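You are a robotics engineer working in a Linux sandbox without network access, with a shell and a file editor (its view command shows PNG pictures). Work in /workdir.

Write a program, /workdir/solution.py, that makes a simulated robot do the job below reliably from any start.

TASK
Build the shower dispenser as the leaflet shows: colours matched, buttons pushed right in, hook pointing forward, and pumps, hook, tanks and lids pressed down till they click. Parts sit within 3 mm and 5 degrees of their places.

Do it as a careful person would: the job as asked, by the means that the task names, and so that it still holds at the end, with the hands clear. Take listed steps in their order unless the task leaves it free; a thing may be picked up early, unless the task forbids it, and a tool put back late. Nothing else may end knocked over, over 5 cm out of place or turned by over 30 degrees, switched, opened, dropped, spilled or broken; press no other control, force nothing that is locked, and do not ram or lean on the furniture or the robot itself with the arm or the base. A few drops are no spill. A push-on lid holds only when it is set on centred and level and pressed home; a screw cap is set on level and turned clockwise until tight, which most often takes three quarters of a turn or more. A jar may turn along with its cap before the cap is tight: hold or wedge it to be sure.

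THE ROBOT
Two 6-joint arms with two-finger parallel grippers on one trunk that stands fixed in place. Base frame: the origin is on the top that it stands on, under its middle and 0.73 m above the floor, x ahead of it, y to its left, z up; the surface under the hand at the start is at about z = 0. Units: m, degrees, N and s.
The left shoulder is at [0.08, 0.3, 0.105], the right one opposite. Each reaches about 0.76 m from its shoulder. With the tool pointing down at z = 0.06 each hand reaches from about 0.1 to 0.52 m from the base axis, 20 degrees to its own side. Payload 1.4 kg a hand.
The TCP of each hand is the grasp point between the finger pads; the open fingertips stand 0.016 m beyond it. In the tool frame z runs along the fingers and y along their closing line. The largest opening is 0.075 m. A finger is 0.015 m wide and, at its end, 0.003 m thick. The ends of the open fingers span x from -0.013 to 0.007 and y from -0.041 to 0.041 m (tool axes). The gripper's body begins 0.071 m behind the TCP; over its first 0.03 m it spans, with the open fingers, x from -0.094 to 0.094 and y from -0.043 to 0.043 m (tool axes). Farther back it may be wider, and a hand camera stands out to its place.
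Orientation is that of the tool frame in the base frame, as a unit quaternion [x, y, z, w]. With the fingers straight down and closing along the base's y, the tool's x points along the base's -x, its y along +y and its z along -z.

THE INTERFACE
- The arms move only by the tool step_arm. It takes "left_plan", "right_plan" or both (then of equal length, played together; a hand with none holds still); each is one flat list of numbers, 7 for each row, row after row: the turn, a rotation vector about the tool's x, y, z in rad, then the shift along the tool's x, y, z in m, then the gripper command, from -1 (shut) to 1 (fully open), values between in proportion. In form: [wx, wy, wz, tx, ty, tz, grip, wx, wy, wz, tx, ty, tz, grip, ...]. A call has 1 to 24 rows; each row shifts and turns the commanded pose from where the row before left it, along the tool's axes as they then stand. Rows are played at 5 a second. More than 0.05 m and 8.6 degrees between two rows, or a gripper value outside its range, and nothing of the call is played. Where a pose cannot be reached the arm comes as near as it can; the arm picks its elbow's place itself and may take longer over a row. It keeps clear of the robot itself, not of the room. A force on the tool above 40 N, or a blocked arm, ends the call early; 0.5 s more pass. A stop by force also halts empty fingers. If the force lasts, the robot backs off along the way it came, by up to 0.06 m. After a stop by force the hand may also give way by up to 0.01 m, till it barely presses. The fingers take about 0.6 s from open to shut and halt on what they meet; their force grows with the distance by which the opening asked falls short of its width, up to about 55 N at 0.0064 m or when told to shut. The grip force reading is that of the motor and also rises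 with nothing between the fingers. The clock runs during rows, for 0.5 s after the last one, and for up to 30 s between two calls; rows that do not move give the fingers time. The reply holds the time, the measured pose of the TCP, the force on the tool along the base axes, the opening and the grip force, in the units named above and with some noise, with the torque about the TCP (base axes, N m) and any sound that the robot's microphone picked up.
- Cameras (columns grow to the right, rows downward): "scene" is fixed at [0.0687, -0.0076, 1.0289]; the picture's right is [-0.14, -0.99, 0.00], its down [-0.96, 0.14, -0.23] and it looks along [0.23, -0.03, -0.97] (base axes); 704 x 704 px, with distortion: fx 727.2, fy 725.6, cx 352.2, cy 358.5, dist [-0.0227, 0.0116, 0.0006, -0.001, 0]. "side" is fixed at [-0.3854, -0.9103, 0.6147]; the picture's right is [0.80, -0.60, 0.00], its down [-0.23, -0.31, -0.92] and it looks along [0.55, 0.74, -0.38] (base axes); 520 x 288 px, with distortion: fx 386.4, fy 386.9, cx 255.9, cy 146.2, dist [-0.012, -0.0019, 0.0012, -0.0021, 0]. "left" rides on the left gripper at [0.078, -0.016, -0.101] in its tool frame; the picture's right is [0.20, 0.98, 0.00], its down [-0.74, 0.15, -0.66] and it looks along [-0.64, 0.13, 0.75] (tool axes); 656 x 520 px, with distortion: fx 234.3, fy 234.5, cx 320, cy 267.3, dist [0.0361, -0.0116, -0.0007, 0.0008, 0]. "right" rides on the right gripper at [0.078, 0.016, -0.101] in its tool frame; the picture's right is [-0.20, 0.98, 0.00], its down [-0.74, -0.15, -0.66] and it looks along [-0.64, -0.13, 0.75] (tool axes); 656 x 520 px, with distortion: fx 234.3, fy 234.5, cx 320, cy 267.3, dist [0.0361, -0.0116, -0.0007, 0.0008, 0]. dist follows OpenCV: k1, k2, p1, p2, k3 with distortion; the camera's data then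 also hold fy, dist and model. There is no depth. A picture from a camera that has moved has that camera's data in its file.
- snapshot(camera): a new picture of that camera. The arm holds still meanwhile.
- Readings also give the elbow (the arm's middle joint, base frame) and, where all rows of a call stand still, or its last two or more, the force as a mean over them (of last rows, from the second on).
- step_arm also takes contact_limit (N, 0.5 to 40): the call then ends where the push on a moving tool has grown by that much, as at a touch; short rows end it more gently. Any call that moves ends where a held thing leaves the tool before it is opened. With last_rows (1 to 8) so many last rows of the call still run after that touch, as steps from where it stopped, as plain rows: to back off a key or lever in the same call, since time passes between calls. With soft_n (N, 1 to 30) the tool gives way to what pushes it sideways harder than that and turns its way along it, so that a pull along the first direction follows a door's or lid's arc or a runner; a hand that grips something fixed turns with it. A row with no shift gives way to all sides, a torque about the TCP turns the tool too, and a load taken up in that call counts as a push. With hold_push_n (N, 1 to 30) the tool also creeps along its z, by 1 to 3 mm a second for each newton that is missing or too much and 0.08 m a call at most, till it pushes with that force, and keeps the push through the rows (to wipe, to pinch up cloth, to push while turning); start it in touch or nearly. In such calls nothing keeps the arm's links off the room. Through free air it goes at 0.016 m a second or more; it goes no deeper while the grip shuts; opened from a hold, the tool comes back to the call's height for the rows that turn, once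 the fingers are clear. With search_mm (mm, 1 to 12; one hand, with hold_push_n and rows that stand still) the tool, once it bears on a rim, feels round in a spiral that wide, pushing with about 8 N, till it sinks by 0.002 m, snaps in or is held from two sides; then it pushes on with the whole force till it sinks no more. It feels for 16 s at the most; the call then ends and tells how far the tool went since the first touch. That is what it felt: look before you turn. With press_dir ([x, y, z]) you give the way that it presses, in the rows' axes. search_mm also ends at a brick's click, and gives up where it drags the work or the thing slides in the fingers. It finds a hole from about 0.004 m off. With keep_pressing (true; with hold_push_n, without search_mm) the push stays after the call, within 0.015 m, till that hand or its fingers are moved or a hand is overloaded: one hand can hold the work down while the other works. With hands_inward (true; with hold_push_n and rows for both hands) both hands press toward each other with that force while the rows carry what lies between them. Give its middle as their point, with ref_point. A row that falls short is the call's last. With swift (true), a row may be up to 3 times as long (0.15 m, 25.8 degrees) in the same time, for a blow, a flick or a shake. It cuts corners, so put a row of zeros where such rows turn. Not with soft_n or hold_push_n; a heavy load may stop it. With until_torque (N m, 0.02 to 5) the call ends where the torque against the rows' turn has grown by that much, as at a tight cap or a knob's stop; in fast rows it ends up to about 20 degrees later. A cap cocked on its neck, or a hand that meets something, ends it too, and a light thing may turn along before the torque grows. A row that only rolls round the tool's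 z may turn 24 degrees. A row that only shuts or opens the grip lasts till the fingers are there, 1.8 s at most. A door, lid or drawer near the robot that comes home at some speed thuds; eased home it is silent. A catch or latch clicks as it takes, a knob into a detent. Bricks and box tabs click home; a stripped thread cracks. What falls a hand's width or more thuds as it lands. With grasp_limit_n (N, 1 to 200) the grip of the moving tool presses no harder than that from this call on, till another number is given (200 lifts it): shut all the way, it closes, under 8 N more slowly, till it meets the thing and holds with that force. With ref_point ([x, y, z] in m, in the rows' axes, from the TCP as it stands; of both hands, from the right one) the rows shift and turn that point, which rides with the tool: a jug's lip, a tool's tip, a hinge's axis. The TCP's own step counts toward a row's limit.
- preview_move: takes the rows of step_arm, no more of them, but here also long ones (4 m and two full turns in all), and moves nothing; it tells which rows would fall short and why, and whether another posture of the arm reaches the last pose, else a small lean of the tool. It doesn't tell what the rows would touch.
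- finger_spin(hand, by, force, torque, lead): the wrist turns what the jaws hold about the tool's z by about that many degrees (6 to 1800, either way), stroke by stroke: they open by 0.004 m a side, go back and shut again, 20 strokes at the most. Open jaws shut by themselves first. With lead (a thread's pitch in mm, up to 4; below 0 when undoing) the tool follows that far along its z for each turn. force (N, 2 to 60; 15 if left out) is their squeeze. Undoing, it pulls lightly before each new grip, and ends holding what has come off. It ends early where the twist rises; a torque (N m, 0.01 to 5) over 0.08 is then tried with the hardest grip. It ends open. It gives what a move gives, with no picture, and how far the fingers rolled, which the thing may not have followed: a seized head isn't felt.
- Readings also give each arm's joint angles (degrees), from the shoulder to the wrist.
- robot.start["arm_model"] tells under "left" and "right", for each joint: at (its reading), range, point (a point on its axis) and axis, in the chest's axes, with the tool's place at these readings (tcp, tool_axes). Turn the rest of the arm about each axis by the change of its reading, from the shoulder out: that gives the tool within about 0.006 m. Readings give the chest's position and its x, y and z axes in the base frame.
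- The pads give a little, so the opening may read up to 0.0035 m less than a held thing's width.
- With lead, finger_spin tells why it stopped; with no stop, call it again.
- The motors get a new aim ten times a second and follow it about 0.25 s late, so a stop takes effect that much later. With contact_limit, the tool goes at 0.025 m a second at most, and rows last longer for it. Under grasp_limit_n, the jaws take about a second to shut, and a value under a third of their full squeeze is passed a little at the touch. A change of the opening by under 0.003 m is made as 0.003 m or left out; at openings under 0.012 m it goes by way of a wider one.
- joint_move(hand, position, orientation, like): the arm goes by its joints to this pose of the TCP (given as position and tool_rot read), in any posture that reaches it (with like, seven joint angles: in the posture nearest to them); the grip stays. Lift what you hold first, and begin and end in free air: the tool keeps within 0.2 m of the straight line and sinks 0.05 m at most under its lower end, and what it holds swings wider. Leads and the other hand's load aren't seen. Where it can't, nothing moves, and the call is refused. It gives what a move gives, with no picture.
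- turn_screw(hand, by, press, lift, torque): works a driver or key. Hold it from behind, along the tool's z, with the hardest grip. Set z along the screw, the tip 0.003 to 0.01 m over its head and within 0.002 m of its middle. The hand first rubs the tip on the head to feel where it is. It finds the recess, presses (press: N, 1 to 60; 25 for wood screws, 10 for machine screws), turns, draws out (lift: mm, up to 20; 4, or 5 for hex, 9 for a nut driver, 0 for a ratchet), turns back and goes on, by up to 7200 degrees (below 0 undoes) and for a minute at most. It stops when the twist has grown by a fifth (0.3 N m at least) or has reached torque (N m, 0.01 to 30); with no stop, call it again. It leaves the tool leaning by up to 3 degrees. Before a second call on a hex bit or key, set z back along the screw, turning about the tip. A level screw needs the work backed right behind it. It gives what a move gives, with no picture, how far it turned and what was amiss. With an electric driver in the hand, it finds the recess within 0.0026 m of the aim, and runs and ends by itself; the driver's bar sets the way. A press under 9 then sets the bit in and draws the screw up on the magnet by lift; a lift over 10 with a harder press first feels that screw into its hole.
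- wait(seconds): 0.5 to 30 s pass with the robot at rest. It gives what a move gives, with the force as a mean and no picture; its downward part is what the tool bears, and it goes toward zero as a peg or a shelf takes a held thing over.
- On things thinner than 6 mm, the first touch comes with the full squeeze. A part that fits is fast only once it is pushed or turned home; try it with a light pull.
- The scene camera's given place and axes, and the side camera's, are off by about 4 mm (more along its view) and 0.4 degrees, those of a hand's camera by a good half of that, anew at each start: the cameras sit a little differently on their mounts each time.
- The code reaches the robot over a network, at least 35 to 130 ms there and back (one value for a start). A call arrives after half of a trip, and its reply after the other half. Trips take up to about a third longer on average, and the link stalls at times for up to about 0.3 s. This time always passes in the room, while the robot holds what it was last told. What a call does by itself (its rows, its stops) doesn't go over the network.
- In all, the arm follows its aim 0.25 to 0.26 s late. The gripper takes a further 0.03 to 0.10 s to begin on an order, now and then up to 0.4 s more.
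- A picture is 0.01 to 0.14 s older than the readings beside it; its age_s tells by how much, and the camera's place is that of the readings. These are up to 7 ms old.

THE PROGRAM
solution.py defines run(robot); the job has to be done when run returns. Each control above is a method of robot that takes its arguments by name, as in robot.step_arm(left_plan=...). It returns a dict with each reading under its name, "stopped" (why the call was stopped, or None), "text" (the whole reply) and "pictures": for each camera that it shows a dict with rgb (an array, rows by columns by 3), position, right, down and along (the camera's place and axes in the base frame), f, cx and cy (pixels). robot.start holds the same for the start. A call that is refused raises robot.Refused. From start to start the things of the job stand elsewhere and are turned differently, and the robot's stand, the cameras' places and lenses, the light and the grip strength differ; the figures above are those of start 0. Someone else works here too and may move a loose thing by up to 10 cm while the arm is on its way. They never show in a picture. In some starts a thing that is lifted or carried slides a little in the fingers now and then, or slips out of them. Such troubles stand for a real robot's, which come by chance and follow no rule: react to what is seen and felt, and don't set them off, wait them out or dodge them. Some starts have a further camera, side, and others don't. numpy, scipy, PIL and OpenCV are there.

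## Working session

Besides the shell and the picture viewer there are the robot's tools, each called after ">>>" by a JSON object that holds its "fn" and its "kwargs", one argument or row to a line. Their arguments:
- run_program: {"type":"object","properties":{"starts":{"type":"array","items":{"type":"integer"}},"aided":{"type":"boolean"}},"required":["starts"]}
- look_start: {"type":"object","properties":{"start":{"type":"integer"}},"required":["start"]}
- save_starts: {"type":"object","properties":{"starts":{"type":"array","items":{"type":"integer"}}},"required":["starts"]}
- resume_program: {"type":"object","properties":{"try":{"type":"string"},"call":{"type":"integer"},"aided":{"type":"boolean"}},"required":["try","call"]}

Start 0 reads:
time: 0.0
left_position: [0.3967, 0.2951, 0.1154]
left_tool_rot: [-0.001, 1.0, -0.003, -0.007]
left_wrist_force: [-0.8, 0.5, -0.3]
left_torque: [0.0, -0.04, 0.01]
left_finger_gap: 0.0751
left_grip_force: 0.1
left_joint angles: [0.5, 25.1, 0.0, 76.2, 79.5, 89.6, 0.6]
left_elbow: [0.1921, 0.2991, 0.344]
right_position: [0.3983, -0.2948, 0.1205]
right_tool_rot: [-0.003, 1.0, 0.007, -0.011]
right_wrist_force: [-0.2, 0.3, -1.2]
right_torque: [0.01, -0.02, -0.04]
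right_finger_gap: 0.0751
right_grip_force: 0.1
right_joint angles: [0.5, 26.1, 0.0, 73.6, 81.6, 89.2, 0.1]
right_elbow: [0.196, -0.2989, 0.3419]
chest position: [-0.0001, 0.0001, 0.105]
chest axes: [[1.0, 0.0, 0.0], [0.0, 1.0, 0.0], [0.0, 0.0, 1.0]]
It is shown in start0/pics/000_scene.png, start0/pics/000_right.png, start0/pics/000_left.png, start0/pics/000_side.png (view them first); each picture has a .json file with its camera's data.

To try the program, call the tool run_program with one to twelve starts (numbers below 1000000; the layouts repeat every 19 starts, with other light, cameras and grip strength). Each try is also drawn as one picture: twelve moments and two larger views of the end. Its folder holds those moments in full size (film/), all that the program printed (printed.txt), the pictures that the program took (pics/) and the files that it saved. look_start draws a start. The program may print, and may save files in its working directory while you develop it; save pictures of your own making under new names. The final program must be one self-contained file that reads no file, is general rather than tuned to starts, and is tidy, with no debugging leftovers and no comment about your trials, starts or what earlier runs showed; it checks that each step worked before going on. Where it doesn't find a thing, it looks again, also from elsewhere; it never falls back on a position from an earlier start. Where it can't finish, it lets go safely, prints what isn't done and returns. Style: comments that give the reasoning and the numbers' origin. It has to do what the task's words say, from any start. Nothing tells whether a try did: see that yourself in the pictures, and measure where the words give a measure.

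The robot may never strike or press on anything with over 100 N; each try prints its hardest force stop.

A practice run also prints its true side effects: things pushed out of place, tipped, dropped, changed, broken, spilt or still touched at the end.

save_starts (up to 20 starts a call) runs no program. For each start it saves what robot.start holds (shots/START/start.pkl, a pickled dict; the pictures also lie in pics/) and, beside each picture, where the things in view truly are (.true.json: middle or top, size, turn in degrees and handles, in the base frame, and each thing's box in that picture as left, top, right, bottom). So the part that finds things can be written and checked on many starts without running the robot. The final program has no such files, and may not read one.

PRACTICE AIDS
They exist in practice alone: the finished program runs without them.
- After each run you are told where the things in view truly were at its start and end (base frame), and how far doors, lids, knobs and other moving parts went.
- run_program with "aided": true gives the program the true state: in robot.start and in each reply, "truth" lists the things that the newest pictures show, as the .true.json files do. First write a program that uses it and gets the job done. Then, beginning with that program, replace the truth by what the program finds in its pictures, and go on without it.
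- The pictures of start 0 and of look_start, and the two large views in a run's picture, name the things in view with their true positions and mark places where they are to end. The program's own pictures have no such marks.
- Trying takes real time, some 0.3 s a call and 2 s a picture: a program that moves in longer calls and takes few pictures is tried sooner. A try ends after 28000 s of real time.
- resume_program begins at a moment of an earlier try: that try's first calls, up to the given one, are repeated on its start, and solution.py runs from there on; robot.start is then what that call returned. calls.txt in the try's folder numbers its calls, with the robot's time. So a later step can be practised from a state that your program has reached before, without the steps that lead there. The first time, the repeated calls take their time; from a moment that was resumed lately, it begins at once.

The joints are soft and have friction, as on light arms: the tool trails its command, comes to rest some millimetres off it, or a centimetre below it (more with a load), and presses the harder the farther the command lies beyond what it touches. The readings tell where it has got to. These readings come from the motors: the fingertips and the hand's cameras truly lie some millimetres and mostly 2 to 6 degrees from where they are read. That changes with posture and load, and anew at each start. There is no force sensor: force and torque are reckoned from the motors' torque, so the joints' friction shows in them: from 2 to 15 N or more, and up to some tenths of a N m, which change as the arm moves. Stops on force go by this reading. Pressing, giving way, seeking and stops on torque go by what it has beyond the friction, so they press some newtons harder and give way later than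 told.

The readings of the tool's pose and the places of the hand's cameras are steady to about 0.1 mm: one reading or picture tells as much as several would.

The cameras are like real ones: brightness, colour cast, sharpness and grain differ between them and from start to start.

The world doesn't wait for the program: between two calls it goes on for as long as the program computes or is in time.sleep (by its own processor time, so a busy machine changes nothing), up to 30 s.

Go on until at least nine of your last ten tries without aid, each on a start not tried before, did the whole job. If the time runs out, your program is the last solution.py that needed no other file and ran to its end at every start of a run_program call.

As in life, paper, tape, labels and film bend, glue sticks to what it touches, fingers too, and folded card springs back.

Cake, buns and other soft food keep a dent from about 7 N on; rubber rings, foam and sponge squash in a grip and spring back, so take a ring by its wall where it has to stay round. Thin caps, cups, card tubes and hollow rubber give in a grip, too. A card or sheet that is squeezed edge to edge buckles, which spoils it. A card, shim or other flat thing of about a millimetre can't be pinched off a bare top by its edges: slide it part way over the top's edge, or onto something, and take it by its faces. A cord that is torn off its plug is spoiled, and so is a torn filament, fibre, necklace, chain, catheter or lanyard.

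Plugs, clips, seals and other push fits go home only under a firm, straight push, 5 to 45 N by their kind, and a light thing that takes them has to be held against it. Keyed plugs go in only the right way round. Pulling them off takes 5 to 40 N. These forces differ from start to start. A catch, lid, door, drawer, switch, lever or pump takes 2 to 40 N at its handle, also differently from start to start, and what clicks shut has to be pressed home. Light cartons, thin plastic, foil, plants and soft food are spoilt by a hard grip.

```bash
cd /workdir; ls -laR . | head -50; nproc; free -g; python3 -c "import cv2, numpy, scipy; print(cv2.__version__, numpy.__version__, scipy.__version__)"; cat start0/pics/*.json
```

```text
.:
total 16
drwxr-xr-x  4 agent agent 4096 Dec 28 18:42 .
drwxr-xr-x 22 root  root  4096 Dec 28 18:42 ..
drwxr-xr-x  2 agent agent 4096 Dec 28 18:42 pics
drwxr-xr-x  3 agent agent 4096 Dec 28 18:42 start0

./pics:
total 8
drwxr-xr-x 2 agent agent 4096 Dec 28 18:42 .
drwxr-xr-x 4 agent agent 4096 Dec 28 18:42 ..

./start0:
total 12
drwxr-xr-x 3 agent agent 4096 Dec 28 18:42 .
drwxr-xr-x 4 agent agent 4096 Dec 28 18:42 ..
drwxr-xr-x 2 agent agent 4096 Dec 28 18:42 pics

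./start0/pics:
total 1920
drwxr-xr-x 2 agent agent   4096 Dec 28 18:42 .
drwxr-xr-x 3 agent agent   4096 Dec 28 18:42 ..
-rw-r--r-- 1 agent agent    277 Jan  1  1970 000_left.json
-rw-r--r-- 1 agent agent 455117 Jan  1  1970 000_left.png
-rw-r--r-- 1 agent agent    276 Jan  1  1970 000_right.json
-rw-r--r-- 1 agent agent 492652 Jan  1  1970 000_right.png
-rw-r--r-- 1 agent agent    276 Jan  1  1970 000_scene.json
-rw-r--r-- 1 agent agent 706165 Jan  1  1970 000_scene.png
-rw-r--r-- 1 agent agent    279 Jan  1  1970 000_side.json
-rw-r--r-- 1 agent agent 276094 Jan  1  1970 000_side.png
2
               total        used        free      shared  buff/cache   available
Mem:               3           0           3           0           0           3
Swap:              0           0           0
4.12.0 2.3.5 1.16.1
{"position": [0.3209, 0.2806, 0.2167], "right": [-0.2076, 0.9782, -0.0046], "down": [0.7469, 0.1616, 0.645], "along": [0.6317, 0.1305, -0.7642], "f": 234.3, "cx": 320.0, "cy": 267.3, "fy": 234.5, "dist": [0.0361, -0.0116, -0.0007, 0.0008, 0], "model": "radial", "age_s": 0.018}{"position": [0.322, -0.2811, 0.2224], "right": [0.194, 0.981, 0.0079], "down": [0.7551, -0.1544, 0.6371], "along": [0.6263, -0.1177, -0.7707], "f": 234.3, "cx": 320.0, "cy": 267.3, "fy": 234.5, "dist": [0.0361, -0.0116, -0.0007, 0.0008, 0], "model": "radial", "age_s": 0.027}{"position": [0.0687, -0.0076, 1.0289], "right": [-0.1434, -0.9897, 0.0], "down": [-0.9632, 0.1396, -0.2298], "along": [0.2274, -0.033, -0.9732], "f": 727.2, "cx": 352.2, "cy": 358.5, "fy": 725.6, "dist": [-0.0227, 0.0116, 0.0006, -0.001, 0], "model": "radial", "age_s": 0.05}{"position": [-0.3854, -0.9103, 0.6147], "right": [0.8006, -0.5992, 0.0], "down": [-0.2298, -0.3071, -0.9235], "along": [0.5534, 0.7394, -0.3835], "f":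 386.4, "cx": 255.9, "cy": 146.2, "fy": 386.9, "dist": [-0.012, -0.0019, 0.0012, -0.0021, 0], "model": "radial", "age_s": 0.045}
```

View /workdir/start0/pics/000_scene.png

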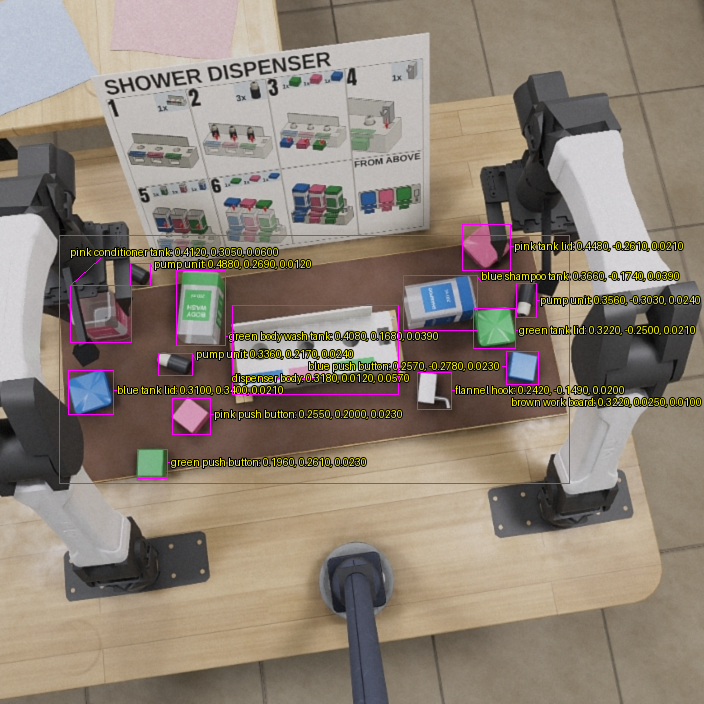

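View /workdir/start0/pics/000_right.png

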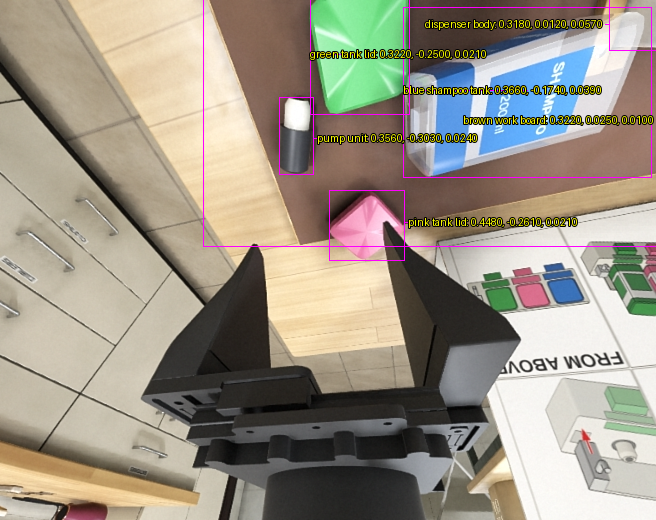

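View /workdir/start0/pics/000_left.png

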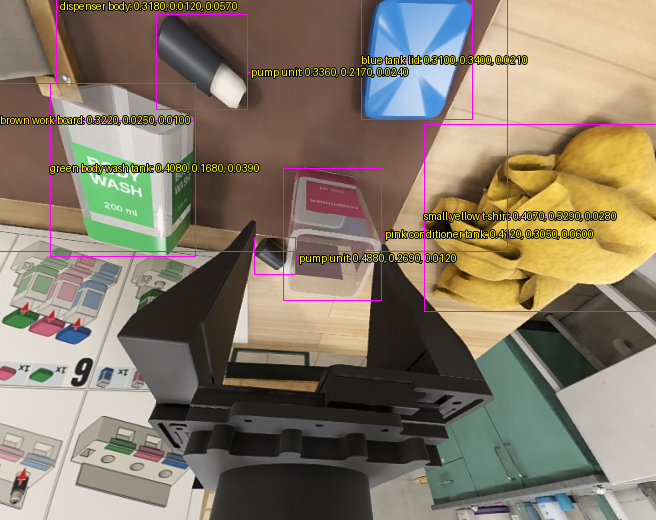

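View /workdir/start0/pics/000_side.png

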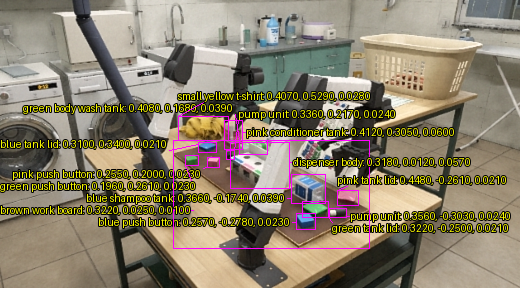

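>>> {"fn": "save_starts", "kwargs": {
  "starts": [0,1,2,3,4,5,6,7,8,9,10,11,12,13,14,15,16,17,18]
}}

```text
shots/0: start.pkl, pics/000_scene.true.json, pics/000_right.true.json, pics/000_left.true.json, pics/000_side.true.json
shots/1: start.pkl, pics/000_scene.true.json, pics/000_right.true.json, pics/000_left.true.json, pics/000_side.true.json
shots/2: start.pkl, pics/000_scene.true.json, pics/000_right.true.json, pics/000_left.true.json, pics/000_side.true.json
shots/3: start.pkl, pics/000_scene.true.json, pics/000_right.true.json, pics/000_left.true.json, pics/000_side.true.json
shots/4: start.pkl, pics/000_scene.true.json, pics/000_right.true.json, pics/000_left.true.json, pics/000_side.true.json
shots/5: start.pkl, pics/000_scene.true.json, pics/000_right.true.json, pics/000_left.true.json, pics/000_side.true.json
shots/6: start.pkl, pics/000_scene.true.json, pics/000_right.true.json, pics/000_left.true.json, pics/000_side.true.json
shots/7: start.pkl, pics/000_scene.true.json, pics/000_right.true.json, pics/000_left.true.json, pics/000_side.true.json
shots/8: start.pkl, pics/000_scene.true.json, pics/000_right.true.json, pics/000_left.true.json, pics/000_side.true.json
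shots/9: start.pkl, pics/000_scene.true.json, pics/000_right.true.json, pics/000_left.true.json, pics/000_side.true.json
shots/10: start.pkl, pics/000_scene.true.json, pics/000_right.true.json, pics/000_left.true.json, pics/000_side.true.json
shots/11: start.pkl, pics/000_scene.true.json, pics/000_right.true.json, pics/000_left.true.json, pics/000_side.true.json
shots/12: start.pkl, pics/000_scene.true.json, pics/000_right.true.json, pics/000_left.true.json, pics/000_side.true.json
shots/13: start.pkl, pics/000_scene.true.json, pics/000_right.true.json, pics/000_left.true.json, pics/000_side.true.json
shots/14: start.pkl, pics/000_scene.true.json, pics/000_right.true.json, pics/000_left.true.json, pics/000_side.true.json
shots/15: start.pkl, pics/000_scene.true.json, pics/000_right.true.json, pics/000_left.true.json, pics/000_side.true.json
shots/16: start.pkl, pics/000_scene.true.json, pics/000_right.true.json, pics/000_left.true.json, pics/000_side.true.json
shots/17: start.pkl, pics/000_scene.true.json, pics/000_right.true.json, pics/000_left.true.json, pics/000_side.true.json
shots/18: start.pkl, pics/000_scene.true.json, pics/000_right.true.json, pics/000_left.true.json, pics/000_side.true.json
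```

```bash
cd /workdir; ls shots/0 shots/0/pics; cat shots/0/pics/000_scene.true.json; echo; python3 -c "
import pickle
d=pickle.load(open('shots/0/start.pkl','rb'))
for k,v in d.items():
    if k=='pictures':
        for c,p in v.items(): print(c,{a:(b.shape if hasattr(b,'shape') and a=='rgb' else b) for a,b in p.items()})
    else: print(k,repr(v))
"
```

```text
shots/0:
pics
start.pkl

shots/0/pics:
000_left.json
000_left.png
000_left.true.json
000_right.json
000_right.png
000_right.true.json
000_scene.json
000_scene.png
000_scene.true.json
000_side.json
000_side.png
000_side.true.json
{"time_s": 0.0, "things": [{"name": "blue push button", "centre": [0.257, -0.278, 0.023], "size": [0.036, 0.038, 0.022], "yaw": 70.0, "tilt": 0, "foot_top_z": [0.012, 0.034], "box": [506, 351, 538, 384]}, {"name": "pink push button", "centre": [0.255, 0.2, 0.023], "size": [0.036, 0.038, 0.022], "yaw": 135.0, "tilt": 0, "foot_top_z": [0.012, 0.034], "box": [172, 398, 210, 434]}, {"name": "green push button", "centre": [0.196, 0.261, 0.023], "size": [0.036, 0.038, 0.022], "yaw": 82.0, "tilt": 0, "foot_top_z": [0.012, 0.034], "box": [137, 449, 167, 478]}, {"name": "pump unit", "centre": [0.488, 0.269, 0.012], "size": [0.024, 0.024, 0.046], "yaw": 53.0, "tilt": 90, "foot_top_z": [0.0, 0.024], "box": [130, 263, 150, 285]}, {"name": "blue shampoo tank", "centre": [0.366, -0.174, 0.039], "size": [0.054, 0.054, 0.095], "yaw": 85.0, "tilt": 90, "foot_top_z": [0.012, 0.066], "box": [403, 275, 477, 330]}, {"name": "blue tank lid", "centre": [0.31, 0.34, 0.021], "size": [0.054, 0.054, 0.018], "yaw": -80.0, "tilt": 0, "foot_top_z": [0.012, 0.03], "box": [68, 370, 113, 414]}, {"name": "pump unit", "centre": [0.336, 0.217, 0.024], "size": [0.024, 0.024, 0.046], "yaw": 64.0, "tilt": 90, "foot_top_z":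 [0.012, 0.036], "box": [158, 353, 192, 375]}, {"name": "pink conditioner tank", "centre": [0.412, 0.305, 0.06], "size": [0.054, 0.054, 0.095], "yaw": -90.0, "tilt": 0, "foot_top_z": [0.012, 0.107], "box": [70, 285, 131, 342]}, {"name": "pink tank lid", "centre": [0.448, -0.261, 0.021], "size": [0.054, 0.054, 0.018], "yaw": -148.0, "tilt": 0, "foot_top_z": [0.012, 0.03], "box": [462, 224, 510, 270]}, {"name": "pump unit", "centre": [0.356, -0.303, 0.024], "size": [0.024, 0.024, 0.046], "yaw": 158.0, "tilt": 90, "foot_top_z": [0.012, 0.036], "box": [516, 283, 536, 317]}, {"name": "green body wash tank", "centre": [0.408, 0.168, 0.039], "size": [0.054, 0.054, 0.095], "yaw": 168.0, "tilt": 90, "foot_top_z": [0.012, 0.066], "box": [176, 270, 225, 345]}, {"name": "green tank lid", "centre": [0.322, -0.25, 0.021], "size": [0.054, 0.054, 0.018], "yaw": -90.0, "tilt": 0, "foot_top_z": [0.012, 0.03], "box": [473, 308, 515, 348]}, {"name": "flannel hook", "centre": [0.242, -0.149, 0.02], "size": [0.016, 0.049, 0.047], "yaw": -110.0, "tilt": 90, "foot_top_z": [0.012, 0.028], "box": [417, 372, 451, 409]}, {"name": "small yellow t-shirt", "centre": [0.407, 0.529, 0.028], "corners": [[0.412, 0.629, 0.038], [0.316, 0.607, 0.013], [0.391, 0.418, 0.011], [0.524, 0.481, 0.007]], "top_z": 0.073, "own_corners": [[0.344, 0.547, 0.002], [0.373, 0.46, 0.002], [0.403, 0.433, 0.001], [0.363, 0.611, 0.001]], "lies_open": 0.2, "neck": [0.507, 0.508, 0.002]}, {"name": "brown work board", "centre": [0.322, 0.025, 0.01], "size": [0.72, 0.28, 0.02], "yaw": -90.0, "tilt": 0, "foot_top_z": [0.0, 0.02], "box": [59, 235, 569, 483]}, {"name": "dispenser body", "centre": [0.318, 0.012, 0.057], "size": [0.222, 0.081, 0.09], "yaw": -90.0, "tilt": 0, "foot_top_z": [0.012, 0.102], "box": [232, 305, 398, 394]}]}
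stopped None
text 'time: 0.0\nleft_position: [0.3967, 0.2951, 0.1154]\nleft_tool_rot: [-0.001, 1.0, -0.003, -0.007]\nleft_wrist_force: [-0.8, 0.5, -0.3]\nleft_torque: [0.0, -0.04, 0.01]\nleft_finger_gap: 0.0751\nleft_grip_force: 0.1\nleft_joint angles: [0.5, 25.1, 0.0, 76.2, 79.5, 89.6, 0.6]\nleft_elbow: [0.1921, 0.2991, 0.344]\nright_position: [0.3983, -0.2948, 0.1205]\nright_tool_rot: [-0.003, 1.0, 0.007, -0.011]\nright_wrist_force: [-0.2, 0.3, -1.2]\nright_torque: [0.01, -0.02, -0.04]\nright_finger_gap: 0.0751\nright_grip_force: 0.1\nright_joint angles: [0.5, 26.1, 0.0, 73.6, 81.6, 89.2, 0.1]\nright_elbow: [0.196, -0.2989, 0.3419]\nchest position: [-0.0001, 0.0001, 0.105]\nchest axes: [[1.0, 0.0, 0.0], [0.0, 1.0, 0.0], [0.0, 0.0, 1.0]]'
time 0.0
left_position [0.3967, 0.2951, 0.1154]
left_tool_rot [-0.001, 1.0, -0.003, -0.007]
left_wrist_force [-0.8, 0.5, -0.3]
left_torque [0.0, -0.04, 0.01]
left_finger_gap 0.0751
left_grip_force 0.1
left_joint angles [0.5, 25.1, 0.0, 76.2, 79.5, 89.6, 0.6]
left_elbow [0.1921, 0.2991, 0.344]
right_position [0.3983, -0.2948, 0.1205]
right_tool_rot [-0.003, 1.0, 0.007, -0.011]
right_wrist_force [-0.2, 0.3, -1.2]
right_torque [0.01, -0.02, -0.04]
right_finger_gap 0.0751
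right_grip_force 0.1
right_joint angles [0.5, 26.1, 0.0, 73.6, 81.6, 89.2, 0.1]
right_elbow [0.196, -0.2989, 0.3419]
chest position [-0.0001, 0.0001, 0.105]
chest axes [[1.0, 0.0, 0.0], [0.0, 1.0, 0.0], [0.0, 0.0, 1.0]]
scene {'position': array([ 0.0687, -0.0076,  1.0289]), 'right': array([-0.1434, -0.9897,  0.    ]), 'down': array([-0.9632,  0.1396, -0.2298]), 'along': array([ 0.2274, -0.033 , -0.9732]), 'f': 727.2, 'cx': 352.2, 'cy': 358.5, 'fy': 725.6, 'dist': array([-0.0227,  0.0116,  0.0006, -0.001 ,  0.    ]), 'model': 'radial', 'age_s': 0.05, 'rgb': (704, 704, 3)}
right {'position': array([ 0.322 , -0.2811,  0.2224]), 'right': array([0.194 , 0.981 , 0.0079]), 'down': array([ 0.7551, -0.1544,  0.6371]), 'along': array([ 0.6263, -0.1177, -0.7707]), 'f': 234.3, 'cx': 320.0, 'cy': 267.3, 'fy': 234.5, 'dist': array([ 0.0361, -0.0116, -0.0007,  0.0008,  0.    ]), 'model': 'radial', 'age_s': 0.027, 'rgb': (520, 656, 3)}
left {'position': array([0.3209, 0.2806, 0.2167]), 'right': array([-0.2076,  0.9782, -0.0046]), 'down': array([0.7469, 0.1616, 0.645 ]), 'along': array([ 0.6317,  0.1305, -0.7642]), 'f': 234.3, 'cx': 320.0, 'cy': 267.3, 'fy': 234.5, 'dist': array([ 0.0361, -0.0116, -0.0007,  0.0008,  0.    ]), 'model': 'radial', 'age_s': 0.018, 'rgb': (520, 656, 3)}
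side {'position': array([-0.3854, -0.9103,  0.6147]), 'right': array([ 0.8006, -0.5992,  0.    ]), 'down': array([-0.2298, -0.3071, -0.9235]), 'along': array([ 0.5534,  0.7394, -0.3835]), 'f': 386.4, 'cx': 255.9, 'cy': 146.2, 'fy': 386.9, 'dist': array([-0.012 , -0.0019,  0.0012, -0.0021,  0.    ]), 'model': 'radial', 'age_s': 0.045, 'rgb': (288, 520, 3)}
arm_model {'left': {'at': [0.52, 25.1, 0.0, 76.21, 79.51, 89.58, 0.64], 'range': [[-148.0, 173.0], [-88.0, 118.0], [0.0, 0.0], [2.0, 175.0], [-88.0, 88.0], [2.0, 178.0], [-118.0, 118.0]], 'point': [[0.06, 0.3, -0.0409], [0.08, 0.2998, 0.0], [0.08, 0.2998, 0.0], [0.192, 0.2988, 0.2391], [0.444, 0.2965, 0.2499], [0.4824, 0.2962, 0.1754], [0.4424, 0.2963, 0.1406]], 'axis': [[0.0, 0.0, -1.0], [0.0091, 1.0, 0.0], [0.0, 0.0, 0.0], [0.0091, 1.0, 0.0], [0.0091, 1.0, 0.0], [0.9999, -0.0091, -0.0142], [0.0143, 0.0073, 0.9999]], 'slides': [False, False, False, False, False, False, False], 'tcp': [0.3966, 0.2952, 0.0103], 'tool_axes': [[-0.9999, -0.0021, 0.0143], [-0.0022, 1.0, -0.0072], [-0.0143, -0.0073, -0.9999]]}, 'right': {'at': [0.52, 26.15, 0.0, 73.61, 81.58, 89.23, 0.13], 'range': [[-148.0, 173.0], [-88.0, 118.0], [0.0, 0.0], [2.0, 175.0], [-88.0, 88.0], [2.0, 178.0], [-118.0, 118.0]], 'point': [[0.06, -0.3, -0.0409], [0.08, -0.2998, 0.0], [0.08, -0.2998, 0.0], [0.1963, -0.2987, 0.237], [0.4479, -0.2965, 0.2546], [0.4857, -0.2961, 0.1797], [0.4454, -0.296, 0.1454]], 'axis': [[0.0, 0.0, 1.0], [-0.009, 1.0, 0.0], [0.0, 0.0, 0.0], [-0.009, 1.0, 0.0], [-0.009, 1.0, 0.0], [-0.9997, -0.009, 0.0233], [-0.0234, 0.0132, -0.9996]], 'slides': [False, False, False, False, False, False, False], 'tcp': [0.3983, -0.2946, 0.0154], 'tool_axes': [[-0.9997, -0.0067, 0.0233], [-0.0064, 0.9999, 0.0134], [-0.0234, 0.0132, -0.9996]]}}
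```

```bash
cd /workdir; mkdir -p v; python3 -c "
import pickle,cv2
import numpy as np
d=pickle.load(open('shots/0/start.pkl','rb'))
im=d['pictures']['scene']['rgb'][:,:,::-1]
cv2.imwrite('v/a.png',cv2.resize(im[20:260,80:440],None,fx=4,fy=4,interpolation=cv2.INTER_CUBIC))
cv2.imwrite('v/b.png',cv2.resize(im[220:500,50:580],None,fx=3,fy=3,interpolation=cv2.INTER_CUBIC))
ims=[pickle.load(open(f'shots/{i}/start.pkl','rb'))['pictures']['scene']['rgb'][:,:,::-1] for i in range(19)]
print([i.shape for i in ims])
"
```

```text
[(704, 704, 3), (704, 704, 3), (704, 704, 3), (704, 704, 3), (704, 704, 3), (704, 704, 3), (704, 704, 3), (704, 704, 3), (704, 704, 3), (704, 704, 3), (704, 704, 3), (704, 704, 3), (704, 704, 3), (704, 704, 3), (704, 704, 3), (704, 704, 3), (704, 704, 3), (704, 704, 3), (704, 704, 3)]
```

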